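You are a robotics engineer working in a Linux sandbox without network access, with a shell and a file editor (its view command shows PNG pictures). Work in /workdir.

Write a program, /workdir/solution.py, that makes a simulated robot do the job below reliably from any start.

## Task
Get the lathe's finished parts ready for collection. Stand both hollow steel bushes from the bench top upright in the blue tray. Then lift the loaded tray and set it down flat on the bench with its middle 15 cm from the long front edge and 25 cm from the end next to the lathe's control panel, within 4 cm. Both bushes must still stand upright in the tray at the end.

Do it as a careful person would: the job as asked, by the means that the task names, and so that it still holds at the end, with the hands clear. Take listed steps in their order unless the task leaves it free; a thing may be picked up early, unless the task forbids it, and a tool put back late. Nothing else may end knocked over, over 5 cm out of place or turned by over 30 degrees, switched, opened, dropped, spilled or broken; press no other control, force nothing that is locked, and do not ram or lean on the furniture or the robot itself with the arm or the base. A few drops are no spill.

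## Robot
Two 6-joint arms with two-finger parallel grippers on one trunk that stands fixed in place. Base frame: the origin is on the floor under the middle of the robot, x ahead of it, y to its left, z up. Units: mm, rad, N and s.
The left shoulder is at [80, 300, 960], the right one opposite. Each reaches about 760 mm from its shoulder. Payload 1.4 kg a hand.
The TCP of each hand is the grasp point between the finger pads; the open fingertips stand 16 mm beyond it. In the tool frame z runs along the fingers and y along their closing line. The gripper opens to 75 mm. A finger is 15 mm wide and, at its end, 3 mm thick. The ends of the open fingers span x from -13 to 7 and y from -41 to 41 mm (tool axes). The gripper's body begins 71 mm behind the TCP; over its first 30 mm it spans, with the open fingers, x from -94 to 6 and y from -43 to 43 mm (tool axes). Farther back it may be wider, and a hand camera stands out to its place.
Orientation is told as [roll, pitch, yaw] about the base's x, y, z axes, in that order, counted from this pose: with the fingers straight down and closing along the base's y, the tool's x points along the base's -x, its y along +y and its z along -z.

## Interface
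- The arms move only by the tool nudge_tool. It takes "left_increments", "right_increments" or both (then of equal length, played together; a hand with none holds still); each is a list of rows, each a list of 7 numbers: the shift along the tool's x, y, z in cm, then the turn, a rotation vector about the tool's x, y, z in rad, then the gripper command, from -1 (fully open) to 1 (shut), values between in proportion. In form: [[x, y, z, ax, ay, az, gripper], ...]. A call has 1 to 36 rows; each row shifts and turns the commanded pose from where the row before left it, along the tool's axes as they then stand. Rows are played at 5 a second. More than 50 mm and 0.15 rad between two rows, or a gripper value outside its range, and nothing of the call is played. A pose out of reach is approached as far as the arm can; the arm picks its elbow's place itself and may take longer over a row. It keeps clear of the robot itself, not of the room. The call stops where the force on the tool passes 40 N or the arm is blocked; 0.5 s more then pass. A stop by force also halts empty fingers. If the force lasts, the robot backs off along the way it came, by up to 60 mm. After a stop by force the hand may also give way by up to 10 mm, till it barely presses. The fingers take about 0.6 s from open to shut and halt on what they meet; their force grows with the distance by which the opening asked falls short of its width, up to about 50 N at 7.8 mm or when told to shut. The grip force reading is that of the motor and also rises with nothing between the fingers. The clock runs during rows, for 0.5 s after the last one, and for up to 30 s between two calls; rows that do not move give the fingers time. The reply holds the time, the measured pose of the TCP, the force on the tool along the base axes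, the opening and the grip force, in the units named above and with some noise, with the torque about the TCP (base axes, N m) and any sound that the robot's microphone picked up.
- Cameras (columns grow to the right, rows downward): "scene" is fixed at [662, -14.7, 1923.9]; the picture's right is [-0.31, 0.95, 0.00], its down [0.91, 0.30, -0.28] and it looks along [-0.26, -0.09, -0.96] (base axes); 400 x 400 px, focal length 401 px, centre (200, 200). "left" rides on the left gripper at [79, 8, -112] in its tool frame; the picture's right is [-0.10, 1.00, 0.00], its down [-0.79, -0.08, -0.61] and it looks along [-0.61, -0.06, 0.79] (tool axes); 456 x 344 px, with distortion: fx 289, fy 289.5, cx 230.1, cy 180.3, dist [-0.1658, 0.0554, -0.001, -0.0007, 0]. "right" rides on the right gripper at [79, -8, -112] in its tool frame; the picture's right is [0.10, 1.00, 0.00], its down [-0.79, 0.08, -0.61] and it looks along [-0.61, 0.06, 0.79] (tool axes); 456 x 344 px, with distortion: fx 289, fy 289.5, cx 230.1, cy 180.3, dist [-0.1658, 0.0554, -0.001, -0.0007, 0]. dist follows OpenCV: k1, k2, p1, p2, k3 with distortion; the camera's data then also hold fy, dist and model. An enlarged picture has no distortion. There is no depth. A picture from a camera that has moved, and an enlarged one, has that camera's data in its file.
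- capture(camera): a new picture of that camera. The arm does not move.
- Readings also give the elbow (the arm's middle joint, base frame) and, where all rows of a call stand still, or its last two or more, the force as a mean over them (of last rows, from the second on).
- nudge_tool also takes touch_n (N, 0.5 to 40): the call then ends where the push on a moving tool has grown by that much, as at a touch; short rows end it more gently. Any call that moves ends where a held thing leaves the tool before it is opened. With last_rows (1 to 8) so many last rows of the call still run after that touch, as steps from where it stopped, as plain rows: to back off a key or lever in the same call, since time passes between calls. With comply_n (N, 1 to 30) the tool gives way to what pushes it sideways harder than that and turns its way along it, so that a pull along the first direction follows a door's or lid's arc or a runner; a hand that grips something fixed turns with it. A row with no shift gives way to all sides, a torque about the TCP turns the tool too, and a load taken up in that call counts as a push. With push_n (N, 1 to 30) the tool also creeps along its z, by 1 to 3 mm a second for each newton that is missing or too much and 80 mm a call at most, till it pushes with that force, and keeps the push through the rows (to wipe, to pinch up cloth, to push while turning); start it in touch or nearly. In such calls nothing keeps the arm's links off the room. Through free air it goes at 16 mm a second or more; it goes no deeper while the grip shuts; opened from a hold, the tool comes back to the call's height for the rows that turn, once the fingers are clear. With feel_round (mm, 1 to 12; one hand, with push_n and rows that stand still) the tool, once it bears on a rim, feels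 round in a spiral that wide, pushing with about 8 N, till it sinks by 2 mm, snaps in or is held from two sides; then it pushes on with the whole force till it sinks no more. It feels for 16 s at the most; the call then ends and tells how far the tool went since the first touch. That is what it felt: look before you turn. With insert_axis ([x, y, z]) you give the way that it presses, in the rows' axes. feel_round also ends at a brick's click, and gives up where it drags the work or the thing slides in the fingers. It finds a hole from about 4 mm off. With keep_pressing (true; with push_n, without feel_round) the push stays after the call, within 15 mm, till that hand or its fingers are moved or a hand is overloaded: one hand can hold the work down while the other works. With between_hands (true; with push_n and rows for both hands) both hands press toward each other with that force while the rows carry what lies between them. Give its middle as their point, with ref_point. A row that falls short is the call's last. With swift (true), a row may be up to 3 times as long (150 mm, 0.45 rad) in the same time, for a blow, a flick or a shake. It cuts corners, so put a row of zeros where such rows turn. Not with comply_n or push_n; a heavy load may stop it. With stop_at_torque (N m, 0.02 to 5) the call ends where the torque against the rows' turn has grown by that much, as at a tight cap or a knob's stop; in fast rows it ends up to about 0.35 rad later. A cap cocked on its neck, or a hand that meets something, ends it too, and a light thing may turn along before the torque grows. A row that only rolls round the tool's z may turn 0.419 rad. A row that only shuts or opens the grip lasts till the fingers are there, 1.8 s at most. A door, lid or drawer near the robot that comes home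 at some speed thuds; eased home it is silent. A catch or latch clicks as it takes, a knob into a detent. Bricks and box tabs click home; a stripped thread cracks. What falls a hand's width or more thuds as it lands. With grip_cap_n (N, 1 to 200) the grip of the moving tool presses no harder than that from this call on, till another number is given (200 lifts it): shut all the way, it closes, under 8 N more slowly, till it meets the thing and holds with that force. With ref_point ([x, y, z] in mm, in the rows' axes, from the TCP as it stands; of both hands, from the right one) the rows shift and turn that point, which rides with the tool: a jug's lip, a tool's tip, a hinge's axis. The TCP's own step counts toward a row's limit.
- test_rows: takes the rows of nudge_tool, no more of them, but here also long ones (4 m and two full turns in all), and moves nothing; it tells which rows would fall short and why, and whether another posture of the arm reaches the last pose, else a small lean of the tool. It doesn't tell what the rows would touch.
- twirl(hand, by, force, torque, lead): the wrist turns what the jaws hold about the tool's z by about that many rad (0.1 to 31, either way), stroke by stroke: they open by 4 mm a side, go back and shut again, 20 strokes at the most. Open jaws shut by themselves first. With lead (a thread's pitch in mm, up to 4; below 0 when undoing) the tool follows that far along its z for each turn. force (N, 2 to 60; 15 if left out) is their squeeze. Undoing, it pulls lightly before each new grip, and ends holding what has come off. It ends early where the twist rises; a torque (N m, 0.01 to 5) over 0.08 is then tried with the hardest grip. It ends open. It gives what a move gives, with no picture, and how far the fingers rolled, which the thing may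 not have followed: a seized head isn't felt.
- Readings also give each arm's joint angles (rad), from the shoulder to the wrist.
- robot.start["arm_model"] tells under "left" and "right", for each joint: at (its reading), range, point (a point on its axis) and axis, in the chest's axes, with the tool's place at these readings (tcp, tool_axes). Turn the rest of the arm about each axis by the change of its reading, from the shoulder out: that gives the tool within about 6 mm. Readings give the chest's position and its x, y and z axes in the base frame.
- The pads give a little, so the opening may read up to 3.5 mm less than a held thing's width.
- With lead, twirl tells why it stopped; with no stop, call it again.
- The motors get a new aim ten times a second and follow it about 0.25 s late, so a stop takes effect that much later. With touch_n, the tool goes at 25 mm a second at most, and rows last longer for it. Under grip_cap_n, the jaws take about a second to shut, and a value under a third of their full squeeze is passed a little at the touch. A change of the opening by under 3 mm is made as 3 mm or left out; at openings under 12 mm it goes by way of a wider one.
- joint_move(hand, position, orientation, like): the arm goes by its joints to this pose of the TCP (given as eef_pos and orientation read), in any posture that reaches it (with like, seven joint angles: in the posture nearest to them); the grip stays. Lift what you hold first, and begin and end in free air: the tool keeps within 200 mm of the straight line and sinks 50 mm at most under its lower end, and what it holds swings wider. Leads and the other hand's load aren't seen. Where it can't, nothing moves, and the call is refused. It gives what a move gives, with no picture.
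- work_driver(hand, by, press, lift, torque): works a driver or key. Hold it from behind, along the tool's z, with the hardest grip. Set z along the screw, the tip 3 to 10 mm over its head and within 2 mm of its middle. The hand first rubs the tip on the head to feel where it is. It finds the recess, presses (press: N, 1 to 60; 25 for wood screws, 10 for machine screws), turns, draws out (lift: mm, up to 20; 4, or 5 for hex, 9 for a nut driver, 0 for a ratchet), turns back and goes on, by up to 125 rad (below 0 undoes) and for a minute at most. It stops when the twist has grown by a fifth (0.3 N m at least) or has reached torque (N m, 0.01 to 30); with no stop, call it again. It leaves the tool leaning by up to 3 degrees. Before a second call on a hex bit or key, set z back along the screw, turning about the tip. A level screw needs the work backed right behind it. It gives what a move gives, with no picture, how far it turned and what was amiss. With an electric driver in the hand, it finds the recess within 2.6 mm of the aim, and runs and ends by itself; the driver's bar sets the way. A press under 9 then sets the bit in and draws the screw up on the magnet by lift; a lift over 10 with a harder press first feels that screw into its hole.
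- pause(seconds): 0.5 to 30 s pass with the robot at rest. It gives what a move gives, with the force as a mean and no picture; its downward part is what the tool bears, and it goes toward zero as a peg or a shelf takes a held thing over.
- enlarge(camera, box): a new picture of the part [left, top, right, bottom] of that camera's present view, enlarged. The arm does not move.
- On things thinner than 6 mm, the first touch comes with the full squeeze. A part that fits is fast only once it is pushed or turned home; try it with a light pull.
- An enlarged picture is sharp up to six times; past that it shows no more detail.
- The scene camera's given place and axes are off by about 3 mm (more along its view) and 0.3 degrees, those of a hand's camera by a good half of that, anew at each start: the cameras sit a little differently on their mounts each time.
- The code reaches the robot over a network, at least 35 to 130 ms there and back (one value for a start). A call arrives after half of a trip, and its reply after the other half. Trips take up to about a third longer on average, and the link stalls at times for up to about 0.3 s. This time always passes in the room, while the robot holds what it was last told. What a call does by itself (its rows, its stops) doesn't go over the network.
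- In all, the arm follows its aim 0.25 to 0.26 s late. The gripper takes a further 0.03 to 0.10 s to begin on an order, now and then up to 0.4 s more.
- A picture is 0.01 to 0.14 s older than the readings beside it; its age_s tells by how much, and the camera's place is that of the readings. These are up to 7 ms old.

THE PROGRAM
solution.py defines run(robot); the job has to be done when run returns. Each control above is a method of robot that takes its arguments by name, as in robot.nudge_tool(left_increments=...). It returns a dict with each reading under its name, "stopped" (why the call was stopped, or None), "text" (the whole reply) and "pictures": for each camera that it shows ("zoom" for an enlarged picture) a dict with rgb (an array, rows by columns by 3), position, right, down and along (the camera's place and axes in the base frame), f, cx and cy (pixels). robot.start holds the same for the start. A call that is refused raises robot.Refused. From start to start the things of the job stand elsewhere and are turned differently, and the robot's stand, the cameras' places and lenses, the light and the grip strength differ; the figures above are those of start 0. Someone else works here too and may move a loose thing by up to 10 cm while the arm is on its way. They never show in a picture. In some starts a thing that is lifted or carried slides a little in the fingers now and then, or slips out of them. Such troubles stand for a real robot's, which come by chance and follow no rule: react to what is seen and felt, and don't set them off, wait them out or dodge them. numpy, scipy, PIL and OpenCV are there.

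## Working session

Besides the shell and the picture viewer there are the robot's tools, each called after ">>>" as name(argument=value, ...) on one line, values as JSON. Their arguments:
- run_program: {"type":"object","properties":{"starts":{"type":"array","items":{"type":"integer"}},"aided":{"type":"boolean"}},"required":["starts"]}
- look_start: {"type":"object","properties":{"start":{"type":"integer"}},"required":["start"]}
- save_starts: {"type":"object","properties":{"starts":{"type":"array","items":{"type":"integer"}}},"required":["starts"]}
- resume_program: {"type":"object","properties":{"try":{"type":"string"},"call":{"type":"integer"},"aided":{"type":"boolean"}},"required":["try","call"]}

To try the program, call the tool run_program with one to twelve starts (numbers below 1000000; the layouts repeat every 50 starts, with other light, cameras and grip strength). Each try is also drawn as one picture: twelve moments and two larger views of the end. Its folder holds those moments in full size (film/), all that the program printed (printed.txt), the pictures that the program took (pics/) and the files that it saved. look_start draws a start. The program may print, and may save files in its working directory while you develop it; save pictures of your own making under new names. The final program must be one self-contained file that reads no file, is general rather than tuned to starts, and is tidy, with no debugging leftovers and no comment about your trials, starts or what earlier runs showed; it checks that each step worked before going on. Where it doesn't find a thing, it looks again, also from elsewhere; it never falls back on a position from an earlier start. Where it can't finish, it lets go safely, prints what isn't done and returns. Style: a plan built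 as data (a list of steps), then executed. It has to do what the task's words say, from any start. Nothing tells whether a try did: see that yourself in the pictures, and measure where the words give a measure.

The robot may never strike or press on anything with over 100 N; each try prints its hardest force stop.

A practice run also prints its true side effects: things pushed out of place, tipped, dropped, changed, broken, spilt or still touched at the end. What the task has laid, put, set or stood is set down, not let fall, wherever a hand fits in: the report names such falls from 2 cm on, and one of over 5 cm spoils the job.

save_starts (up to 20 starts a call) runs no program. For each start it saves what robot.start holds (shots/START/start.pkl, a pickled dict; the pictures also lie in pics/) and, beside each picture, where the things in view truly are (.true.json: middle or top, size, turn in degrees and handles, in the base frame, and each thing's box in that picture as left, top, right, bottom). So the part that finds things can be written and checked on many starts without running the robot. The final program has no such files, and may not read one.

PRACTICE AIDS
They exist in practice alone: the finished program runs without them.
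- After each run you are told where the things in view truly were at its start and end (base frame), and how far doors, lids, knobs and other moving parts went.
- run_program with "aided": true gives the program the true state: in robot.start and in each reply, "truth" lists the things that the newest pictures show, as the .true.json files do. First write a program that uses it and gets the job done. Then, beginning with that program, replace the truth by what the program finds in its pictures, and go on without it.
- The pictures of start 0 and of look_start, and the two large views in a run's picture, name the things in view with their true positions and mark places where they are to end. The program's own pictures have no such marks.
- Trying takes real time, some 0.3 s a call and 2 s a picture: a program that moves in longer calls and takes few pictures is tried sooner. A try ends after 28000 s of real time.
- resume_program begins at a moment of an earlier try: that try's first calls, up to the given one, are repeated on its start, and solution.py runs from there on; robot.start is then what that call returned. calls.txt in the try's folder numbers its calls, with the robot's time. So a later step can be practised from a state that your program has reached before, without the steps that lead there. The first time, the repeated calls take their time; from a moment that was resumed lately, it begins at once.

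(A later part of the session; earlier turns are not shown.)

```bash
            self.swing(q)
        angle = np.radians(65) * SIDE[self.hand]
        self.sweep(arm_root(self.hand) + 270 * heading(angle) + 60 * UP, tool_frame(angle, 0.3))
        if not self.in_step:
            p, R = self.command
            angles = Rotation.from_matrix(R @ TOOL_DOWN).as_euler("xyz")
            with suppress(self.robot.Refused):
                self.reading = self.robot.joint_move(hand=self.hand, position=p.tolist(), orientation=angles.tolist(),
                                                     like=list(self.reading[self.hand + "_joint angles"]))
        self.parked = self.in_step = True
'''
s=s.replace('FULL_OPENING, FINGER_TIP = 75.0, 16.0','FULL_OPENING, FINGER_TIP, CLEAR_Z = 75.0, 16.0, 985.0')
open('src/d_arm.py','w').write(s)
E
cat > src/e_plan.py <<'E'


# ---------------------------------------------------------------- what is on the bench, and how to get at it

GRIP_HEIGHT, BUSH_OPENING, WALL_OPENING = 29.0, 54.0, 38.0
LOW_LIFT, HIGH_LIFT, TRAY_LIFT = 20.0, 44.0, 36.0
CLUTTER_HEIGHT, EASY_REACH, PRESS = 28.0, 620.0, 14.0

Hold = namedtuple("Hold", "cost arm offset axes width")  # offset: from the bush's middle to the TCP
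Move = namedtuple("Move", "cost bush hold goal axes")
Pull = namedtuple("Pull", "cost arm side offset axes stroke")
Carry = namedtuple("Carry", "cost arm point axes inward end_axes spots loose")


def cheapest(options):
    """The option of least cost; None where none can be done."""
    return min((option for option in options if option and np.isfinite(option.cost)), key=lambda option: option.cost, default=None)


@lru_cache
def hand_shape(hand, opening):
    """Balls, as middles in the tool frame and radii, that stand for the fingers, the gripper's body and its camera."""
    points = np.vstack([finger_points(opening, 1), finger_points(opening, -1), grid((6, -44, -94), (-43, 0, 43), (-71, -101))])
    camera = [[85, 8 * SIDE[hand], -120], [65, 4 * SIDE[hand], -122], [40, 0, -125]]
    return np.vstack([points, camera]), np.append(np.zeros(len(points)), [13, 11, 11])


def strain(q):
    """Cost of a posture: high near full stretch and near the joints' limits."""
    if q is None:
        return np.inf
    beyond = np.maximum([(1.0 - q[2]) / 0.2, (abs(q[3]) - 1.3) / 0.1, (abs(q[5]) - 1.7) / 0.15, (q[2] - 2.4) / 0.15], 0)
    return (beyond ** 2).sum() + 0.5 * (q[4] - np.pi / 2) ** 2 + 0.2 * q[5] ** 2


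def lifting_strain(arm, p, R):
    """Cost of the postures in which a hand takes or leaves a thing at this pose and has it lifted."""
    low = strain(arm.joints(p, R))
    return max(low, strain(arm.joints(p + (HIGH_LIFT + 20) * UP, R))) if np.isfinite(low) else low


def tray_points(middle, axes):
    """Points all over the tray's underside."""
    return middle + grid(np.linspace(-1, 1, 11), np.linspace(-1, 1, 8), [0]) * np.append(TRAY_HALF, 0) @ axes.T


class Bench:
    """The bench and the things on it, as last seen."""

    def __init__(self):
        self.tray, self.tray_axes, self.bushes = None, None, []
        self.front, self.back, self.goal = None, None, None
        self.clutter = np.full(MAP_SHAPE, 99.0)

    def but(self, **changed):
        """The same bench with other things on it."""
        other = copy(self)
        vars(other).update(changed)
        return other

    def without(self, bush):
        return self.but(bushes=[other for other in self.bushes if other is not bush])

    def in_tray_frame(self, points):
        return (points - self.tray) @ self.tray_axes

    def over_tray(self, point):
        return bool((np.abs(self.in_tray_frame(point)[:2]) < TRAY_HALF).all())

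    def ground(self, point):
        """The point on the bench or on the tray's floor under a point."""
        return np.append(point[:2], BENCH_Z + TRAY_FLOOR * self.over_tray(point))

    def loaded(self):
        return [bush for bush in self.bushes if bush.upright and self.over_tray(bush.middle)]

    def place_tray(self, middle, yaw):
        """Note where the tray is now; what stood in it has come along."""
        middle, axes = np.append(middle[:2], BENCH_Z), turn(yaw * UP)
        if self.tray is not None and axes[:, 0] @ self.tray_axes[:, 0] < 0:
            axes = turn((yaw + np.pi) * UP)
        for bush in self.loaded():
            bush.middle = middle + axes @ self.in_tray_frame(bush.middle)
        self.tray, self.tray_axes = middle, axes

    def map_clutter(self, view, likeness):
        """Map the distance to all that lies on the bench besides the tray and the bushes."""
        points = map_points(BENCH_Z)
        taken = (np.nan_to_num(likeness, nan=1) < 0.3) & ((points - self.front) @ self.back > 20)
        for share in (0, 0.5, 1):
            level = points + (view["position"] - points) * share * BUSH_HEIGHT / (view["position"][2] - BENCH_Z)
            taken &= (np.abs(self.in_tray_frame(level)[..., :2]) > TRAY_HALF + 7).any(-1)
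            for bush in self.bushes:
                taken &= np.linalg.norm((level - bush.middle)[..., :2], axis=-1) > (28 if bush.upright else 36)
        self.clutter = ndimage.distance_transform_edt(~ndimage.binary_opening(taken)) * MAP_STEP

    # -- room

    def obstacles(self, points):
        """For each kind of obstacle, its level distances from the points and the height of its top."""
        found = [(np.nan_to_num(map_values(self.clutter, points), nan=99), BENCH_Z + CLUTTER_HEIGHT)]
        if self.tray is not None:
            beyond = np.abs(self.in_tray_frame(points)[:, :2]) - TRAY_HALF
            wall = np.maximum(np.linalg.norm(np.maximum(beyond, 0), axis=1), -beyond.max(1) - TRAY_WALL)
            found.append((wall, BENCH_Z + TRAY_HEIGHT))
        for bush in self.bushes:
            radius = BUSH_RADIUS + 1 if bush.upright else 26
            found.append((np.linalg.norm((points - bush.middle)[:, :2], axis=1) - radius, bush.middle[2] + BUSH_HEIGHT / 2))
        return found

    def gaps(self, points):
        """Distances of points from the nearest obstacle."""
        return np.min([np.hypot(np.maximum(gap, 0), np.maximum(points[:, 2] - top, 0)) for gap, top in self.obstacles(points)], 0)

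    def crowding(self, arm, p, R, opening):
        """Cost of a pose of a hand by how near it comes to the bench and the things on it."""
        shape, radii = hand_shape(arm.hand, opening)
        points = p + shape @ R.T
        gaps = [(np.hypot(np.maximum(gap, 0), np.maximum(points[:, 2] - top, 0)) - radii).min() for gap, top in self.obstacles(points)]
        gaps.append((points[:, 2] - BENCH_Z - radii)[shape[:, 2] < -30].min())
        return ((np.maximum(24 - np.array(gaps), 0) / 7) ** 3).sum()

    def way(self, arm, start, end, load, lift):
        """Poses that carry a load, given as points in the tool frame, from over one pose to over another.

        The load stays lift above the bench, and higher only where it or the hand has to pass over something.
        """
        shape, radii = hand_shape(arm.hand, 2 * BUSH_RADIUS)
        shape, radii = np.vstack([shape, load]), np.append(radii, np.zeros(len(load)))
        count = step_count(start, end, 50, 0.35)
        poses, heights = [start] + between(start, end, 3 * count), []
        for p, R in poses:
            points = p + shape @ R.T
            floor = np.max([np.where(gap - radii < 14, top + 13, BENCH_Z + lift) for gap, top in self.obstacles(points)], 0)
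            heights.append(p[2] + (np.maximum(floor, BENCH_Z + lift) + radii - points[:, 2]).max())
        heights = ndimage.maximum_filter1d(heights, 5, mode="nearest")
        return [(np.append(p[:2], z), R) for (p, R), z in zip(poses[::3], heights[::3])]

    # -- standing bushes

    def best_hold(self, arm, bush, lean):
        """The best heading at which to take or leave an upright bush."""
        best, offset = None, (GRIP_HEIGHT - BUSH_HEIGHT / 2) * UP
        p = bush.middle + offset
        for yaw in bearing(arm.hand, p)[0] + np.radians(np.arange(-60, 61, 10)):
            R = tool_frame(yaw, lean)
            cost = lifting_strain(arm, p, R)
            if cost < (best.cost if best else np.inf):
                cost += max(self.crowding(arm, p - back * R[:, 2], R, BUSH_OPENING) for back in (0, 20))
                best = cheapest([best, Hold(cost, arm, offset, R, 2 * BUSH_RADIUS)])
        return best

    def best_spot(self, bush, hold, spots):
        """The best move of a bush that is held like this to one of these spots in the tray."""
        rest, moves = self.without(bush), []
        for spot in spots:
            goal = Bush.standing(self.tray + self.tray_axes @ spot)
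            leave = rest.best_hold(hold.arm, goal, np.arccos(-hold.axes[2, 2]))
            if leave:
                way = np.linspace(bush.middle, goal.middle, 30)
                blocked = any(np.linalg.norm((way - other.middle)[:, :2], axis=1).min() < 58 for other in rest.bushes)
                cost = hold.cost + leave.cost + 4 * blocked + np.linalg.norm(way[-1] - way[0]) / 100
                moves.append(Move(cost, bush, hold, goal, leave.axes))
        return cheapest(moves)

    def plan_loading(self, arms, bush, spots):
        """The best arm, lean and heading for taking a standing bush into the tray."""
        moves = []
        for arm, lean in product(arms, np.radians(np.arange(20, 53, 2.5))):
            hold = self.without(bush).best_hold(arm, bush, lean)
            if hold:
                moves.append(self.best_spot(bush, hold._replace(cost=hold.cost + ((lean - 0.6) / 0.3) ** 2), spots))
        return cheapest(moves)

    def plan_pull(self, arm, bush, sides=(1, -1)):
        """The best way to lay the shut fingers, turned flat, over a far bush's top and draw it nearer.

        They have to bear on its far rim, or it may tip; where they cannot, the stroke is too short to tip it over.
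        """
        rest, azimuth, pulls = self.without(bush), bearing(arm.hand, bush.middle)[0], []
        for beyond, side, yaw, lean in product(np.arange(24, -7, -3), sides, (0, 0.12, 0.24), np.radians(np.arange(52, 85, 2))):
            R = tool_frame(azimuth - side * yaw, lean, side * np.pi / 2)
            offset = heading(azimuth) * beyond + UP * (bush.rims()[:, 2].max() - bush.middle[2] + 3) - FINGER_TIP * R[:, 2]
            cost = max(strain(arm.joints(bush.middle + offset + z * UP, R)) for z in (-PRESS, 14))
            if np.isfinite(cost):
                cost += ((24 - beyond) / 3) ** 2 + ((lean - 1) / 0.15) ** 2 + rest.crowding(arm, bush.middle + offset, R, 0) / 3
                pulls.append(Pull(cost, arm, side, offset, R, (30, 45, 60) if beyond > 12 else (16,)))
        best = None
        for pull in sorted(pulls, key=lambda pull: pull.cost)[:12]:
            for angle, length in product(np.radians(np.arange(-40, 41, 10)), pull.stroke):
                stroke = -heading(azimuth + angle) * length
                way = np.linspace(bush.foot, bush.foot + stroke, 6)[1:]
                gaps = rest.gaps(way) - FLANGE_RADIUS
                cost = pull.cost + (np.maximum(20 - gaps.min(), 0) / 5) ** 3 + np.maximum(45 - gaps[-1], 0) / 5 + 3 * angle ** 2
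                cost += abs(bearing(arm.hand, way[-1])[1] - EASY_REACH + 10) / 6
                cost += rest.crowding(arm, bush.middle + pull.offset + stroke, pull.axes, 0) / 3
                best = cheapest([best, pull._replace(cost=cost, stroke=stroke)])
        return best

    # -- lying bushes

    def lying_holds(self, arm, bush):
        """The ways to take a lying bush from above, by its sides or by its ends."""
        rest, floor = self.without(bush), self.ground(bush.middle)[2]
        for quarter, lean, cant in product(range(4), np.radians(np.arange(-40, 51, 10)), (0, 0.22, -0.22)):
            by_ends = quarter % 2
            width = BUSH_HEIGHT if by_ends else 2 * BUSH_RADIUS
            R = tool_frame(bush.yaw + quarter * np.pi / 2, lean)
            R = turn(bush.axis * cant) @ R
            offset = bush.axis * (0 if by_ends else 6) - 4 * R[:, 2]
            lowest = (bush.middle + offset + finger_points(width + 16, np.sign(-R[2, 1]) or 1) @ R.T)[:, 2].min()
            offset -= R[:, 2] * max(floor + 3 - lowest, 0) / -R[2, 2]
            cost = np.inf if by_ends and cant else lifting_strain(arm, bush.middle + offset, R)
            if np.isfinite(cost):
                cost += rest.crowding(arm, bush.middle + offset, R, width + 16) + 3 * by_ends + 10 * abs(cant)
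                yield Hold(cost, arm, offset, R, width)

    def free_places(self, arm, bush):
        """Points of the bench or the tray's floor with room for a bush, near this one and nearer to the arm."""
        points = map_points(BENCH_Z)[::6, ::6].reshape(-1, 3)
        points = points[(points - self.front) @ self.back > 45]
        cost = np.maximum(70 - self.without(bush).gaps(points), 0) ** 2 / 150 + np.linalg.norm(points - bush.middle, axis=1) / 50
        reach = np.linalg.norm((points - arm_root(arm.hand))[:, :2], axis=1)
        for limit in np.arange(340, 621, 40):
            ring = np.flatnonzero((reach < limit) & (reach > limit - 40))
            if len(ring):
                best = ring[np.argmin(cost[ring])]
                yield cost[best], self.ground(points[best])

    def righting_moves(self, bush, hold, places):
        """The moves that turn a lying bush, held like this, upright or so nearly that it rights itself."""
        upright = bush.frame.T
        for (cost, ground), yaw in product(places, np.radians(np.arange(0, 360, 20))):
            for tilt in [np.zeros(3)] + [heading(k * np.pi / 4) * 0.35 for k in range(8)]:
                twist = turn(tilt + 1e-9) @ turn(yaw * UP) @ upright
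                rise = BUSH_HEIGHT / 2 * np.cos(np.linalg.norm(tilt)) + FLANGE_RADIUS * np.sin(np.linalg.norm(tilt))
                yield Move(hold.cost + cost + 4 * tilt.any(), bush, hold, Bush(ground + rise * UP, twist @ bush.axis), twist @ hold.axes)

    def laying_moves(self, bush, hold, places):
        """The moves that lay a lying bush down again where it can be righted: near the arm and across its reach."""
        for (cost, ground), yaw in product(places, np.radians(np.arange(0, 360, 20))):
            azimuth, reach = bearing(hold.arm.hand, ground)
            cost += hold.cost + 25 + max(reach - 440, 0) / 8 + 10 * abs(np.cos(yaw - azimuth) + 0.2)
            for cant in (0, 0.35, -0.35, 0.7, -0.7) if hold.width == BUSH_HEIGHT else (0,):
                goal = Bush.lying(ground, yaw)
                yield Move(cost + abs(cant), bush, hold, goal, turn(goal.axis * cant) @ turn((yaw - bush.yaw) * UP) @ hold.axes)

    def plan_righting(self, arms, bush):
        """The best move that stands a lying bush up, or that lays it where that can be done."""
        rest, best = self.without(bush), None
        places = {arm: list(self.free_places(arm, bush)) for arm in arms}
        holds = sorted((hold for arm in arms for hold in self.lying_holds(arm, bush)), key=lambda hold: hold.cost)
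        for moves in (self.righting_moves, self.laying_moves):
            for hold in holds[:30]:
                if moves == self.righting_moves and (hold.width == BUSH_HEIGHT or hold.axes[:, 2] @ bush.axis > -0.15):
                    continue
                for move in moves(bush, hold, places[hold.arm]):
                    if best and move.cost > best.cost:
                        continue
                    start = bush.middle + hold.offset, hold.axes
                    end = move.goal.middle + move.axes @ hold.axes.T @ hold.offset, move.axes
                    cost = move.cost + lifting_strain(hold.arm, *end) + np.linalg.norm(turn_between(start[1], end[1]))
                    if cost < (best.cost if best else np.inf):
                        cost += rest.crowding(hold.arm, *end, hold.width + 16)
                        cost += max(lifting_strain(hold.arm, *pose) for pose in between(start, end, 6)) / 4
                        best = cheapest([best, move._replace(cost=cost)])
        return best

    # -- the tray

    def plan_carry(self, arms):
        """The best pinch on a wall for carrying the tray, in the tray's frame, with the spots for the loose bushes.

        The bushes go close to that wall, one on each side of the fingers, where their weight twists the grip least.
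        """
        carries = []
        for k in range(4):
            inward, along = -heading(k * np.pi / 2), heading((k + 1) * np.pi / 2)
            half, depth, apart = TRAY_HALF[k % 2], (62, 48)[k % 2], (37, 70)[k % 2]
            spots = [inward * (depth - half) + along * side * apart + TRAY_FLOOR * UP for side in (1, -1)]
            placed, loose = [], list(self.bushes)
            for bush in self.loaded():
                foot = self.in_tray_frame(bush.foot)
                misses = np.linalg.norm(np.array(spots) - foot, axis=1)
                if misses.min() < 30:
                    placed.append(foot)
                    spots.pop(int(np.argmin(misses)))
                    loose.remove(bush)
            weight = np.sum(placed + spots, 0) / 3
            loaded = self.but(bushes=[Bush.standing(self.tray + self.tray_axes @ foot) for foot in placed + spots])
            for offset, sense, lean, arm in product((0, -20, 20), (1, -1), np.radians(np.arange(5, 51, 5)), arms):
                point = inward * (TRAY_WALL / 2 - half) + along * (weight @ along + offset)
                point[2] = TRAY_FLOOR + 2 + FINGER_TIP * np.cos(lean) + 7 * np.sin(lean)
                axes = tool_frame((k + sense) * np.pi / 2, lean)
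                cost = (weight - point) @ inward / 6 + abs(offset) / 3 + ((lean - 0.45) / 0.3) ** 2 + 10 * len(loose)
                cost += lifting_strain(arm, self.tray + self.tray_axes @ point, self.tray_axes @ axes)
                if np.isfinite(cost):
                    cost += loaded.crowding(arm, self.tray + self.tray_axes @ point, self.tray_axes @ axes, WALL_OPENING)
                    carries.append(Carry(cost, arm, point, axes, inward, None, spots, loose))
        best, bare = None, self.but(tray=None, bushes=[])
        for carry in sorted(carries, key=lambda carry: carry.cost):
            for angle in np.radians(np.arange(-90, 91, 5)) if best is None or carry.cost < best.cost else ():
                end = turn(angle * UP) @ self.tray_axes
                cost = carry.cost + lifting_strain(carry.arm, self.goal + end @ carry.point, end @ carry.axes)
                cost += abs(angle) + np.abs(self.back @ end)[:2] @ TRAY_HALF / 25
                if cost < (best.cost if best else np.inf):
                    cost += np.maximum(15 - bare.gaps(tray_points(self.goal, end)), 0).sum() / 15
                    best = cheapest([best, carry._replace(cost=cost, end_axes=end)])
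        if best is None:
            raise Trouble("no hand can carry the tray to its place")
        return best
E
cat > src/f_job.py <<'E'


# ---------------------------------------------------------------- the job

FROM_FRONT, FROM_END, PLACED_WITHIN = 150.0, 250.0, 22.0
SCENE_MATCH, HAND_MATCH = 0.42, 0.33
BUSH_SAG, TRAY_SAG = 12.0, 20.0  # mm by which an arm sinks under the load
GRIP_GIVE, WRIST_GIVE = 0.07, 0.085  # rad by which the loaded tray tips in the pinch and bends the wrist
ROUNDS = 24


class Job:
    def __init__(self, robot):
        self.bench, self.scene, self.arms = Bench(), SceneCamera(robot), [Arm(robot, hand) for hand in SIDE]
        self.first_view, self.likeness, self.set_down = None, None, False

    # -- looking

    def park(self):
        for arm in self.arms:
            arm.park()

    def viewpoints(self):
        """Cameras to look with: the fixed one, and after it each hand's from several places over the bench."""
        yield self.scene
        yield self.scene
        for arm in self.arms:
            for azimuth in np.radians([15, -15, -45]) * SIDE[arm.hand]:
                arm.sweep(arm_root(arm.hand) + 450 * heading(azimuth) + 110 * UP, tool_frame(azimuth, 0.4))
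                yield arm
            arm.park()

    def survey(self):
        """With the arms out of the way, find the tray, both bushes and what else lies about."""
        bench = self.bench
        self.park()
        bench.bushes, tray_seen = [], False
        for camera in self.viewpoints():
            view = camera.look()
            if camera is self.scene:
                overview, self.first_view = view, self.first_view or view
            tray_seen = tray_seen or self.find_tray(view)
            if tray_seen and self.find_bushes(camera, view):
                break
        self.park()
        if not tray_seen:
            raise Trouble("the tray is not seen")
        self.likeness = bench_likeness(overview, bench.tray + 200 * heading(0))
        if bench.front is None:
            self.find_front()
        bench.map_clutter(overview, self.likeness)

    def find_tray(self, view):
        """Look for the tray all over a wide picture; whether it was found."""
        middle, yaw, match = spot_tray(view)
        middle, axes, share = fit_tray(view, middle, turn(yaw * UP), (20, 0.01, 0.1, 1e-4))
        note("  tray", middle, "%.1f match %.2f share %.2f" % (np.degrees(yaw), match, share), TR("tray"))  #DBG
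        if match < 0.45 or share < 0.35:
            return False
        self.bench.place_tray(middle, np.arctan2(axes[1, 0], axes[0, 0]))
        return True

    def find_bushes(self, camera, view):
        """Look closer at what seems to be a bush in a wide picture, standing or fallen over; whether both are found."""
        bench, fixed = self.bench, camera is self.scene
        everywhere, yaws = np.ones(MAP_SHAPE, bool), np.radians(np.arange(0, 360, 15))
        for standing in (True, False) if fixed else (True,):
            if standing:
                places = spot_bushes(view, [UP], everywhere)
            else:
                places = spot_bushes(view, [Bush.lying(UP, yaw).axis for yaw in yaws[::2]], changes(view, self.first_view))
            places = [p for p in places if all(np.linalg.norm(p - bush.middle) > 25 for bush in bench.bushes)]
            for place in places[:5]:
                ground, close = bench.ground(place), camera.look(place, 70)
                if standing:
                    bush, match = fit_bush(close, [Bush.standing(ground)], 9, 0 if fixed else 12, 0 if fixed else 0.08)
                    bush = Bush.standing(bench.ground(bush.middle))
                else:
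                    bush, match = fit_bush(close, [Bush.lying(ground, yaw) for yaw in yaws], 12, 0, 0.15)
                    bush = Bush.lying(bench.ground(bush.middle), bush.yaw)
                note("  bush" if standing else "  lying %.0f" % np.degrees(bush.yaw), bush.middle, "%.2f" % match, TR("bush", bush.middle))  #DBG
                if match > (SCENE_MATCH if fixed else HAND_MATCH):
                    bench.bushes.append(bush)
                if len(bench.bushes) == 2:
                    return True
        return False

    def find_front(self):
        """Find the bench's long front edge, which runs between the robot and the tray."""
        tray = self.bench.tray
        best = (0.0, None, 0.0)
        for angle in np.radians(np.arange(120, 241, 1.0)):
            def allowed(points):
                return ((points - tray) @ heading(angle) > 10) & ((points - tray) @ heading(angle) < 420) & (points[..., 0] > 180)
            best = max(best, bench_edge(self.likeness, [angle], allowed), key=lambda edge: edge[2])
        angle, point, length = best
        note("  front", np.degrees(angle), point, length)  #DBG
        if length < 150:
            raise Trouble("the bench's front edge is not seen")
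        angle, point, _ = bench_edge(self.likeness, angle + np.radians(np.arange(-1, 1.1, 0.2)),
                                     lambda points: np.abs((points - point) @ heading(angle)) < 25)
        self.bench.front, self.bench.back = point, -heading(angle)

    def find_goal(self):
        """Find the bench's end by the lathe's control panel, on the robot's left, and measure off the tray's place."""
        bench, arm = self.bench, self.arms[0]
        left = np.cross(UP, bench.back)
        outward = np.arctan2(left[1], left[0])

        def allowed(points):
            return ((points - bench.tray) @ left > 100) & (np.abs((points - bench.front) @ bench.back - 250) < 250)

        _, point, length = bench_edge(self.likeness, [outward], allowed)
        note("  end", point, length)  #DBG
        if length < 100:
            point = bench.front + 100 * bench.back
            point += left * ((arm_root("left") - point) @ left + 150)
            for _ in range(4):
                arm.look_along(point, outward - np.pi / 2)
                view = arm.look()
                likeness = bench_likeness(view, point - 120 * left)
                angle, seen, length = bench_edge(likeness, outward + np.radians(np.arange(-8, 8.1, 0.5)), allowed)
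                offset = (seen - view["position"]) @ heading(angle)
                note("  end by hand", np.degrees(angle - outward), seen, length, offset)  #DBG
                point = point + left * ((view["position"] - point) @ left + (offset if length > 50 else 100))
                if length > 50 and abs(offset) < 35:
                    break
            else:
                raise Trouble("the bench's end is not seen")
        corner = bench.front + left * ((point - bench.front) @ left)
        bench.goal = np.append((corner + FROM_FRONT * bench.back - FROM_END * left)[:2], BENCH_Z)
        note("  goal", bench.goal)  #DBG

    def sight_bush(self, arm, bush, span):
        """Check by an arm's camera that a bush is within span of its known place, and correct the arm by it."""
        seen, match = fit_bush(arm.look(bush.middle, span + 38), [bush], span, span, 0.08)
        twist = np.cross(bush.axis, seen.axis)
        note("  sight bush", seen.middle - bush.middle, np.degrees(twist), "%.2f" % match, TR("bush", bush.middle))  #DBG
        if match < HAND_MATCH or np.linalg.norm(seen.middle - bush.middle) > 1.2 * span + 2:
            raise Trouble("the bush is no longer where it was")
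        bush.middle = arm.learn(seen.middle, bush.middle, twist)

    def sight_tray(self, arm):
        """Correct the arm by its camera's view of the tray; whether the tray was where it had been seen."""
        bench = self.bench
        middle, axes, share = fit_tray(arm.look(), bench.tray, bench.tray_axes, (7, 6, 0.05, 0.04), arm.pose()[0])
        twist = Rotation.from_matrix(axes @ bench.tray_axes.T).as_rotvec()
        near = bench.ground(arm.pose()[0])
        seen = middle + axes @ bench.in_tray_frame(near)
        note("  sight tray", seen - near, np.degrees(twist), "%.2f" % share, TR("tray"))  #DBG
        if share < 0.15 or np.linalg.norm(seen - near) > 25 or np.linalg.norm(twist) > 0.17:
            return False
        arm.learn(seen, near, twist)
        return True

    # -- bushes

    def load_bush(self):
        """Make the next move toward having both bushes at their spots in the tray."""
        bench = self.bench
        self.set_down = False
        carry = bench.plan_carry(self.arms)
        if not carry.loose:
            raise Trouble("a bush is not seen")
        for bush in carry.loose:
            if not bush.upright:
                return self.right_bush(bush)
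        moves = {bush: bench.plan_loading(self.arms, bush, carry.spots) for bush in carry.loose}
        note("PLAN", [(m.hold.arm.hand, m.bush.middle, "cost %.1f lean %.0f" % (m.cost, np.degrees(np.arccos(-m.axes[2, 2])))) for m in moves.values() if m], "| carry %.1f" % carry.cost, carry.arm.hand, carry.point)  #DBG
        for bush, move in moves.items():
            if (not move or move.cost > 14) and min(bearing(hand, bush.middle)[1] for hand in SIDE) > EASY_REACH + 15:
                return self.pull_nearer(bush)
        move = cheapest(moves.values())
        if not move:
            raise Trouble("a bush is out of reach")
        arm, held = move.hold.arm, self.take(move.bush, move.hold)
        for _ in range(3):
            self.bring(move, held)
            before = bench.tray
            self.find_tray(self.scene.look())
            if np.linalg.norm(bench.tray - before) < 8 and self.sight_tray(arm):
                return self.leave(move, held)
            move = bench.best_spot(move.bush, move.hold, carry.spots)
            if not move:
                break
        raise Trouble("the tray is no longer where it was")

    def right_bush(self, bush):
        """Stand a fallen bush up again, or bring it to where that can be done."""
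        move = self.bench.plan_righting(self.arms, bush)
        note("RIGHT", move and (move.cost, move.hold, move.goal.middle, move.goal.axis, move.axes[:, 2]))  #DBG
        if not move:
            return self.pull_nearer(bush)
        held = self.take(bush, move.hold)
        self.bring(move, held)
        self.leave(move, held)

    def pull_nearer(self, bush):
        """Slide a bush that is too far off for a grip toward the robot, with the fingers pressing on its top."""
        pull = cheapest(self.bench.plan_pull(arm, bush) for arm in self.arms)
        if not pull:
            raise Trouble("a bush is out of reach")
        arm = pull.arm
        out = heading(bearing(arm.hand, bush.middle)[0])
        arm.opening = 0.0
        arm.sweep(bush.middle + pull.offset - 60 * out + 45 * UP, pull.axes)
        for span, back, up in ((24, 55, 32), (10, 42, 22)):
            self.sight_bush(arm, bush, span)
            arm.line(bush.middle + pull.offset - back * out + up * UP, step=10)
            arm.settle(4)
        self.sight_bush(arm, bush, 10)
        pull = self.bench.plan_pull(arm, bush, [pull.side])
        if not pull:
            raise Trouble("a bush is out of reach")
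        note("PULL r %.0f cost %.1f beyond %.0f lean %.0f" % (bearing(arm.hand, bush.foot)[1], pull.cost, (pull.offset + 16 * pull.axes[:, 2]) @ out, np.degrees(np.arccos(-pull.axes[2, 2]))), pull.stroke, arm.joints(bush.middle + pull.offset, pull.axes))  #DBG
        arm.line(bush.middle + pull.offset + 14 * UP, pull.axes, step=8)
        arm.settle(4)
        arm.line(bush.middle + pull.offset - PRESS * UP, step=5)
        SHOT(self, bush, arm)  #DBG
        arm.line(arm.aim[0] + pull.stroke, step=5)
        SHOT(self, bush, arm)  #DBG
        arm.line(arm.aim[0] + 60 * UP, step=8)

    def take(self, bush, hold):
        """Close in on a bush by sight and grip it; returns the bush in the tool's frame."""
        arm, R = hold.arm, hold.axes
        arm.opening = BUSH_OPENING if bush.upright else hold.width + 16
        arm.sweep(bush.middle + hold.offset + 25 * UP - 70 * R[:, 2], R)
        for span, back, up in ((24, 60, 5), (10, 32, 0), (8, 0, 0)):
            self.sight_bush(arm, bush, span)
            arm.line(bush.middle + hold.offset - back * R[:, 2] + up * UP, R, step=15)
            arm.settle(3.5 if back < 50 else 12, tries=2)
        p, R = arm.pose()
        arm.grip(0)
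        if abs(arm.width - hold.width) > 5:
            raise Trouble("the fingers missed the bush")
        arm.taken_at = p, R
        arm.trim[0] += BUSH_SAG * UP
        return Bush((bush.middle - p) @ R * [1, 0, 1], bush.axis @ hold.axes)

    def bring(self, move, held):
        """Lift the held bush and carry it to over its goal."""
        arm, end = move.hold.arm, (move.goal.middle - move.axes @ held.middle, move.axes)
        way = self.bench.without(move.bush).way(arm, arm.aim, end, held.rims(), LOW_LIFT)
        note("  way", np.array([p[2] for p, _ in way]) - arm.aim[0][2])  #DBG
        arm.travel(way, 15)
        PEEK(self, "bush", arm)  #DBG

    def leave(self, move, held):
        """Set the held bush down at its goal, let go and draw back."""
        arm, p = move.hold.arm, move.goal.middle - move.axes @ held.middle
        arm.line(*arm.aim)
        arm.settle(4, tries=2)
        arm.line(p + 9 * UP, step=8)
        arm.settle(5, tries=1)
        arm.trim[0] -= BUSH_SAG / 2 * UP
        arm.line(p - 3 * UP, step=4)
        PEEK(self, "bush", arm)  #DBG
        note("  wanted", move.goal.middle, "miss", arm.miss()[0])  #DBG
        arm.taken_at = None
        arm.grip(move.hold.width + 20)
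        arm.line(p - 30 * move.axes[:, 2] + 35 * UP, step=12)

    # -- the tray

    def carry_tray(self):
        """Pinch a wall of the tray, lift it, carry it to its place and set it down."""
        bench = self.bench
        plan = bench.plan_carry(self.arms)
        if plan.loose:
            return self.load_bush()
        arm = plan.arm
        p, R = bench.tray + bench.tray_axes @ plan.point, bench.tray_axes @ plan.axes
        note("CARRY", arm.hand, "%.1f" % plan.cost, plan.point, "lean %.0f" % np.degrees(np.arccos(-R[2, 2])), np.degrees(turn_between(bench.tray_axes, plan.end_axes)))  #DBG
        arm.opening = WALL_OPENING
        arm.sweep(p + 70 * UP, R)
        for height in (55, 34, 0):
            if not self.sight_tray(arm):
                raise Trouble("the tray is no longer where it was")
            arm.line(p + height * UP, R, step=10)
            arm.settle(3 if height < 50 else 12, tries=2)
        arm.grip(0)
        if not 0.6 < arm.width < 8:
            raise Trouble("the fingers missed the tray's wall")
        arm.taken_at = arm.pose()
        PEEK(self, "tray", arm)  #DBG
        pushed, raising = -arm.miss()[0] * [1, 1, 0] @ bench.tray_axes, np.cross(plan.inward, UP)
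        level = turn(raising * GRIP_GIVE) @ plan.axes
        bend = bench.tray_axes @ raising * WRIST_GIVE
        arm.trim += [np.cross(bend, R @ TCP_OFFSET) + TRAY_SAG * UP, bend]
        arm.line(p + 8 * UP, bench.tray_axes @ level, step=5)
        PEEK(self, "tray", arm)  #DBG
        load = (tray_points(bench.tray, bench.tray_axes) - p) @ R
        end = bench.goal + plan.end_axes @ plan.point, plan.end_axes @ plan.axes
        way = bench.but(tray=None, bushes=[]).way(arm, (p, R), end, load, TRAY_LIFT)
        way = [(point, axes @ plan.axes.T @ level) for point, axes in way]
        note("  way", np.array([q[2] for q, _ in way]) - p[2])  #DBG
        arm.travel(way[:1], 6, True)
        PEEK(self, "tray", arm)  #DBG
        arm.travel(way[1:], 10, True)
        PEEK(self, "tray", arm)  #DBG
        arm.line(end[0] + 10 * UP, step=5)
        arm.settle(5)
        PEEK(self, "tray", arm)  #DBG
        arm.trim[:] = 0
        arm.line(end[0] - plan.end_axes @ pushed - 6 * UP, end[1], step=4)
        PEEK(self, "tray", arm)  #DBG
        arm.taken_at, self.set_down = None, True
        arm.grip(WALL_OPENING)
        arm.line(end[0] + 70 * UP, step=12)

    def delivered(self):
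        return self.set_down and np.linalg.norm(self.bench.tray - self.bench.goal) < PLACED_WITHIN

    def let_go(self):
        """After trouble, put what a hand still holds back where it was taken, and open the fingers."""
        for arm in self.arms:
            if arm.taken_at and arm.width > 0.6:
                p, R = arm.taken_at
                start, end = [(np.append(point[:2], p[2] + HIGH_LIFT), axes) for point, axes in (arm.pose(), (p, R))]
                with suppress(Trouble):
                    arm.travel([start] + between(start, end, step_count(start, end, 50, 0.35)), 10)
                with suppress(Trouble):
                    arm.trim[:] = 0
                    arm.line(np.append(arm.aim[0][:2], p[2]), step=4)
            if not arm.parked:
                arm.taken_at = None
                with suppress(Trouble):
                    arm.grip(max(arm.opening, arm.width + 20, WALL_OPENING))


Step = namedtuple("Step", "name act done")


def run(robot):
    robot = Recorder(robot)  #DBG
    job = Job(robot)
    HARNESS(job)  #DBG
    bench = job.bench
    plan = [
        Step("find the tray's place on the bench", job.find_goal, lambda: bench.goal is not None),
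        Step("stand the first bush in the tray", job.load_bush, lambda: len(bench.loaded()) >= 1),
        Step("stand the second bush in the tray", job.load_bush, lambda: len(bench.loaded()) == 2),
        Step("lift the loaded tray to its place", job.carry_tray, job.delivered),
    ]
    left = plan
    for rounds_left in range(ROUNDS, -1, -1):
        try:
            job.survey()
            left = [step for step in plan if not step.done()]
            if not left or not rounds_left:
                break
            note("STEP", left[0].name)  #DBG
            left[0].act()
        except (Trouble, robot.Refused) as trouble:
            print("Trouble:", trouble)
            note("TROUBLE", trouble)  #DBG
            job.let_go()
    FINAL(job)  #DBG
    print("Not done: " + "; ".join(step.name for step in left) if left else "Done.")
E
python3 - <<'E'
s=open('/workdir/exp/dbg.py').read()
s=s.replace("v=job.scene_view(bush.middle,90)","v=job.scene.look(bush.middle,90)").replace("job.robot","job.scene.robot")
s=s.replace("if n=='nudge_tool' and odd(r): note('  ODD',odd(r))","if n=='nudge_tool' and [l for l in odd(r) if not l.startswith('stops so far')]: note('ODD',odd(r))")
s=s.replace("if r.get('pictures'): LOG.append(dict(r))\n            ","")
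s=s.replace("self.pose(),v,LAST.get('truth'))","self.pose(),v,LAST.get('truth'),self.width)")
s+='''
def HARNESS(job): pass
def FINAL(job):
    b=job.bench; note('FINAL tray',b.tray,'goal',b.goal,[(x.middle,x.upright) for x in b.bushes],'t',job.arms[0].reading['time'],job.arms[1].reading['time'])
    for a in LAST.get('truth',[]):
        if a['name']=='inspection bench' and b.tray is not None:
            t=np.radians(a['yaw']); left=-heading(t); back=np.array([left[1],-left[0],0]); g=np.array(a['top'])-210*back+560*left
            for c in LAST['truth']:
                if c['name']=='finished parts tray' and 'centre' in c: note('FINAL true miss',(c['centre']-g)[:2],'goal error',(b.goal-g)[:2])
'''
open('/workdir/exp/dbg.py','w').write(s)
E
cat > t5.py <<'E'
from dev import *
import time,sys
G=load_src(); G['note']=lambda *a:None; globals().update(G); np.set_printoptions(precision=0,suppress=True,linewidth=150); rad=np.radians
def setup(s):
    r=start(s)
    class R_: start=r
    arms=[Arm(R_,h) for h in SIDE]
    T=truth(s); t=T['finished parts tray']; b=Bench(); b.tray=np.array(t['centre'])-[0,0,14]; b.tray_axes=turn(UP*rad(t['yaw']))
    B=bench_of(T.values()) or bench_of([dict(name='inspection bench',top=[690,{22:-410,30:-310}.get(s%50,-360),880],yaw=-90)])
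    b.front,b.back,b.goal=B[0],B[1],B[0]+150*B[1]-250*B[2]
    b.bushes=[Bush(np.array(T[n]['centre'],float)) for n in ('coolant-wet bush','turned bush')]
    v=r['pictures']['scene']
    return arms,b
if __name__=='__main__':
  for s in range(50):
    arms,b=setup(s)
    t0=time.time(); c=b.plan_carry(arms); t1=time.time()
    P=[b.plan_loading(arms,x,c.spots) for x in b.bushes]
    print(s,c.arm.hand[0],'%.0f'%(c.cost-20),c.point[:2],'l%.0f t%.0f'%(np.degrees(np.arccos(-c.axes[2,2])),np.degrees(turn_between(b.tray_axes,c.end_axes)[2])),'|',*['%s r%.0f c%.0f l%.0f;'%(p.hold.arm.hand[0],bearing(p.hold.arm.hand,p.bush.foot)[1],p.cost,np.degrees(np.arccos(-p.axes[2,2]))) if p else '-' for p in P],end=' ')
    for p,x in zip(P,b.bushes):
        if not p or p.cost>14:
            t0=time.time(); q=cheapest(b.plan_pull(a,x) for a in arms); out=heading(bearing(q.arm.hand,x.foot)[0])
            print('PULL c%.0f b%.0f l%.0f s%.0f'%(q.cost,(q.offset+16*q.axes[:,2])@out,np.degrees(np.arccos(-q.axes[2,2])),np.linalg.norm(q.stroke)),'%.1fs'%(time.time()-t0),end='')
    print()
E
./build.sh; time python3 t5.py
```

```text
0 l 15 [ -0. -84.] l30 t10 | l r601 c4 l48; r r475 c3 l38; 
1 l 15 [ -0. -84.] l25 t0 | l r551 c3 l38; r r409 c3 l38; 
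2 l 15 [ -0. -84.] l25 t0 | l r577 c3 l43; r r432 c3 l30; 
3 l 15 [ -0. -84.] l20 t0 | l r643 c6 l52; r r443 c2 l35; 
4 l 15 [ -0. -84.] l25 t0 | - r r444 c3 l28; PULL c10 b24 l66 s60 1.0s
5 l 15 [ 0. 84.] l25 t10 | l r635 c5 l52; r r513 c3 l38; 
6 l 16 [ 0. 84.] l25 t10 | l r606 c3 l48; r r531 c3 l40; 
7 l 15 [ -0. -84.] l30 t0 | l r602 c4 l48; r r440 c2 l30; 
8 l 16 [ -0. -84.] l30 t-20 | - r r601 c6 l45; PULL c33 b21 l80 s60 0.8s
9 l 15 [ -0. -84.] l25 t0 | l r578 c4 l43; r r460 c2 l30; 
10 l 16 [ 0. 84.] l40 t0 | l r655 c10 l52; r r406 c2 l38; 
11 l 15 [ 0. 84.] l25 t-10 | l r506 c3 l30; r r391 c3 l38; 
12 l 16 [ -0. -84.] l25 t20 | l r612 c5 l48; r r528 c3 l40; 
13 r 26 [ -0. -84.] l45 t0 | - r r499 c2 l32; PULL c34 b21 l74 s60 1.0s
14 l 17 [ 0. 84.] l40 t0 | l r565 c3 l40; r r381 c2 l35; 
15 l 15 [ -0. -84.] l25 t0 | l r550 c4 l38; r r401 c4 l40; 
16 l 17 [ 0. 84.] l40 t-5 | - r r449 c2 l32; PULL c5 b24 l60 s60 1.2s
17 l 14 [ -0. -84.] l25 t0 | l r537 c3 l38; r r415 c2 l35; 
18 l 15 [ -0. -84.] l25 t0 | l r613 c5 l50; r r309 c2 l32; 
19 l 16 [ 0. 84.] l30 t0 | l r643 c6 l52; r r533 c4 l35; 
20 l 17 [ -0. -84.] l35 t-15 | - r r634 c10 l52; PULL c14 b24 l68 s60 1.1s
21 l 15 [ -0. -84.] l25 t0 | - r r465 c3 l40; PULL c0 b24 l58 s60 0.9s
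22 l 15 [ 0. 84.] l25 t0 | l r557 c3 l40; r r338 c2 l38; 
23 l 16 [ 0. 84.] l25 t-15 | - r r477 c5 l38; PULL c15 b24 l68 s60 0.9s
24 l 16 [ -0. -84.] l40 t0 | - r r391 c2 l38; PULL c9 b24 l64 s60 1.0s
25 l 15 [ -0. -84.] l25 t0 | l r641 c6 l52; r r490 c3 l32; 
26 l 15 [ -0. -84.] l25 t0 | - r r535 c3 l38; PULL c13 b24 l68 s60 0.7s
27 l 15 [ 0. 84.] l25 t-15 | l r599 c6 l45; r r453 c3 l38; 
28 l 15 [ 0. 84.] l25 t25 | l r547 c2 l38; r r436 c4 l28; 
29 l 25 [ 0. 84.] l45 t0 | - r r592 c3 l45; PULL c9 b24 l64 s60 0.9s
30 l 15 [ -0. -84.] l30 t0 | - r r329 c2 l32; PULL c9 b24 l64 s60 0.9s
31 l 15 [ -0. -84.] l25 t0 | - r r362 c2 l38; PULL c36 b18 l80 s60 0.7s
32 l 15 [ -0. -84.] l25 t15 | - r r419 c3 l38; PULL c14 b24 l68 s60 0.8s
33 l 15 [ -0. -84.] l35 t10 | - r r413 c2 l38; PULL c3 b24 l58 s60 1.0s
34 l 16 [ -0. -84.] l35 t25 | l r636 c5 l52; r r575 c4 l43; 
35 l 20 [ 0. 84.] l40 t-40 | l r655 c13 l53; r r507 c2 l38; 
36 l 15 [ 0. 84.] l25 t0 | l r548 c3 l38; r r418 c2 l35; 
37 l 18 [ 0. 84.] l40 t15 | l r642 c5 l52; r r493 c3 l38; 
38 l 16 [ -0. -84.] l20 t0 | - r r493 c3 l38; PULL c2 b24 l58 s60 0.7s
39 r 20 [ -0. -84.] l40 t45 | l r645 c12 l52; - PULL c53 b15 l82 s60 0.6s
40 l 15 [ -0. -84.] l25 t0 | l r647 c7 l52; r r455 c2 l35; 
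41 r 15 [ -0. -84.] l35 t-5 | - r r378 c2 l30; PULL c14 b24 l68 s60 1.0s
42 l 17 [ -0. -84.] l40 t-5 | l r605 c4 l48; r r534 c2 l38; 
43 l 22 [ -0. -84.] l40 t20 | - r r504 c2 l38; PULL c44 b15 l80 s60 0.7s
44 l 15 [ -0. -84.] l25 t0 | l r634 c6 l52; r r424 c3 l38; 
45 l 15 [ -0. -84.] l35 t0 | l r625 c6 l50; r r446 c2 l38; 
46 l 15 [ -0. -84.] l20 t0 | l r605 c4 l48; r r348 c3 l38; 
47 l 15 [ -0. -84.] l35 t0 | r r604 c5 l52; r r402 c2 l32; 
48 l 15 [ -0. -84.] l25 t0 | l r597 c3 l45; r r425 c3 l30; 
49 l 15 [ 0. 84.] l25 t0 | l r546 c3 l38; r r331 c2 l30; 
real	0m36.950s
user	0m36.714s
sys	0m0.153s
```

>>> run_program(starts=[1,20,43,39], aided=true)

```text
start 1: the program ran to its end; ended at 145 s after 129 calls; force stops 0; side effects: none; picture: runs/017_start1/film.png
truly, at the start (base frame, mm): turned bush middle [467.0, -342.0, 900.0], turned -106.0 degrees; finished parts tray top [404.0, -60.0, 882.0], turned -90.0 degrees; coolant-wet bush middle [567.0, 83.0, 900.0], turned 58.0 degrees; finished parts tray middle [404.0, -60.0, 894.0], turned -90.0 degrees; inspection bench top [690.0, -360.0, 880.0], turned -90.0 degrees; hex key set middle [574.0, -210.0, 894.0], turned -75.0 degrees; marker pen middle [574.0, -80.0, 889.0], turned -20.0 degrees; parts scale tare button middle [644.0, -495.0, 899.0], slid to -0.0 (shut 0.0, open 2.0); parts scale middle [730.0, -440.0, 889.0], turned -90.0 degrees
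truly, at the end (base frame, mm): turned bush middle [458.0, 131.0, 904.0], turned -109.0 degrees; finished parts tray top [487.0, 198.0, 882.0], turned -89.0 degrees; coolant-wet bush middle [456.0, 265.0, 904.0], turned 86.0 degrees; finished parts tray middle [487.0, 198.0, 894.0], turned -89.0 degrees; inspection bench top [690.0, -360.0, 880.0], turned -90.0 degrees; steel blank middle [432.0, -880.0, 914.0], turned -90.0 degrees
truly, parts that move: parts scale tare button slides from 0 (shut) to 2 (open) mm: -0 at the start, -0 to -0 on the way, -0 at the end; comparator plunger slides from 0 (shut) to 7 (open) mm: -0 at the start, -0 to -0 on the way, -0 at the end
Trouble: the bush is no longer where it was
Done.

start 20: the program ran to its end; ended at 277 s after 219 calls; force stops 0; side effects: none; picture: runs/017_start20/film.png
truly, at the start (base frame, mm): turned bush middle [694.0, -309.0, 900.0], turned -109.0 degrees; finished parts tray top [448.0, -101.0, 882.0], turned -162.0 degrees; coolant-wet bush middle [744.0, 41.0, 900.0], turned 4.0 degrees; finished parts tray middle [448.0, -101.0, 894.0], turned -162.0 degrees; inspection bench top [690.0, -360.0, 880.0], turned -90.0 degrees; parts scale tare button middle [644.0, -495.0, 899.0], slid to -0.0 (shut 0.0, open 2.0); hex key set middle [737.0, -210.0, 894.0], turned -75.0 degrees; parts scale middle [730.0, -440.0, 889.0], turned -90.0 degrees
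truly, at the end (base frame, mm): turned bush middle [412.0, 235.0, 904.0], turned -21.0 degrees; finished parts tray top [479.0, 197.0, 882.0], turned 178.0 degrees; coolant-wet bush middle [552.0, 228.0, 904.0], turned -93.0 degrees; finished parts tray middle [479.0, 197.0, 894.0], turned 178.0 degrees; inspection bench top [690.0, -360.0, 880.0], turned -90.0 degrees; steel blank middle [432.0, -880.0, 914.0], turned -90.0 degrees
truly, parts that move: parts scale tare button slides from 0 (shut) to 2 (open) mm: -0 at the start, -0 to -0 on the way, -0 at the end; comparator plunger slides from 0 (shut) to 7 (open) mm: -0 at the start, -0 to -0 on the way, -0 at the end; calliper sliding jaw slides from 0 (shut) to 150 (open) mm: -0 at the start, -0 to -0 on the way, -0 at the end
Trouble: stopped in row 4 (left hand): the held thing left the tool; the commanded pose is now the measured one
Trouble: stopped in row 4 (left hand): the held thing left the tool; the commanded pose is now the measured one
Trouble: stopped in row 1 (right hand): the held thing left the tool; the commanded pose is now the measured one
Done.

start 43: the program ran to its end; ended at 649 s after 483 calls; force stops 0; side effects: none; picture: runs/017_start43/film.png
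truly, at the start (base frame, mm): turned bush middle [558.0, -225.0, 900.0], turned 107.0 degrees; finished parts tray top [584.0, -10.0, 882.0], turned -90.0 degrees; coolant-wet bush middle [824.0, 163.0, 900.0], turned -162.0 degrees; finished parts tray middle [584.0, -10.0, 894.0], turned -90.0 degrees; inspection bench top [840.0, -310.0, 880.0], turned -90.0 degrees; hex key set middle [754.0, -160.0, 894.0], turned -75.0 degrees; parts scale tare button middle [794.0, -445.0, 899.0], slid to -0.0 (shut 0.0, open 2.0)
truly, at the end (base frame, mm): turned bush middle [558.0, -225.0, 900.0], turned 107.0 degrees; finished parts tray top [570.0, -12.0, 882.0], turned -86.0 degrees; coolant-wet bush middle [823.0, 168.0, 900.0], turned -149.0 degrees; finished parts tray middle [570.0, -12.0, 894.0], turned -86.0 degrees; inspection bench top [840.0, -310.0, 880.0], turned -90.0 degrees
truly, parts that move: parts scale tare button slides from 0 (shut) to 2 (open) mm: -0 at the start, -0 to -0 on the way, -0 at the end; comparator plunger slides from 0 (shut) to 7 (open) mm: -0 at the start, -0 to -0 on the way, -0 at the end
Trouble: stopped in row 2 (left hand): the arm was blocked; the commanded pose is now the measured one
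Trouble: stopped in row 2 (left hand): the arm was blocked; the commanded pose is now the measured one
Trouble: stopped in row 3 (left hand): the arm was blocked; the commanded pose is now the measured one
Not done: stand the first bush in the tray; stand the second bush in the tray; lift the loaded tray to its place

start 39: the program ran to its end; ended at 265 s after 222 calls; force stops 0; side effects: none; picture: runs/017_start39/film.png
truly, at the start (base frame, mm): turned bush middle [834.0, -219.0, 900.0], turned 57.0 degrees; finished parts tray top [614.0, -107.0, 882.0], turned -45.0 degrees; coolant-wet bush middle [701.0, 225.0, 900.0], turned 40.0 degrees; finished parts tray middle [614.0, -107.0, 894.0], turned -45.0 degrees; inspection bench top [1025.0, -120.0, 880.0], turned -45.0 degrees
truly, at the end (base frame, mm): turned bush middle [549.0, 98.0, 904.0], turned 140.0 degrees; finished parts tray top [480.0, 125.0, 882.0], turned 2.0 degrees; coolant-wet bush middle [421.0, 90.0, 904.0], turned 38.0 degrees; finished parts tray middle [480.0, 125.0, 894.0], turned 2.0 degrees; inspection bench top [1025.0, -120.0, 880.0], turned -45.0 degrees
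truly, parts that move: comparator plunger slides from 0 (shut) to 7 (open) mm: -0 at the start, -0 to -0 on the way, -0 at the end; parts scale tare button slides from 0 (shut) to 2 (open) mm: -0 at the start, -0 to -0 on the way, -0 at the end; calliper sliding jaw slides from 0 (shut) to 150 (open) mm: -0 at the start, -0 to -0 on the way, -0 at the end
Trouble: the bush is no longer where it was
Trouble: stopped in row 6 (right hand): the held thing left the tool; the commanded pose is now the measured one
Done.
```

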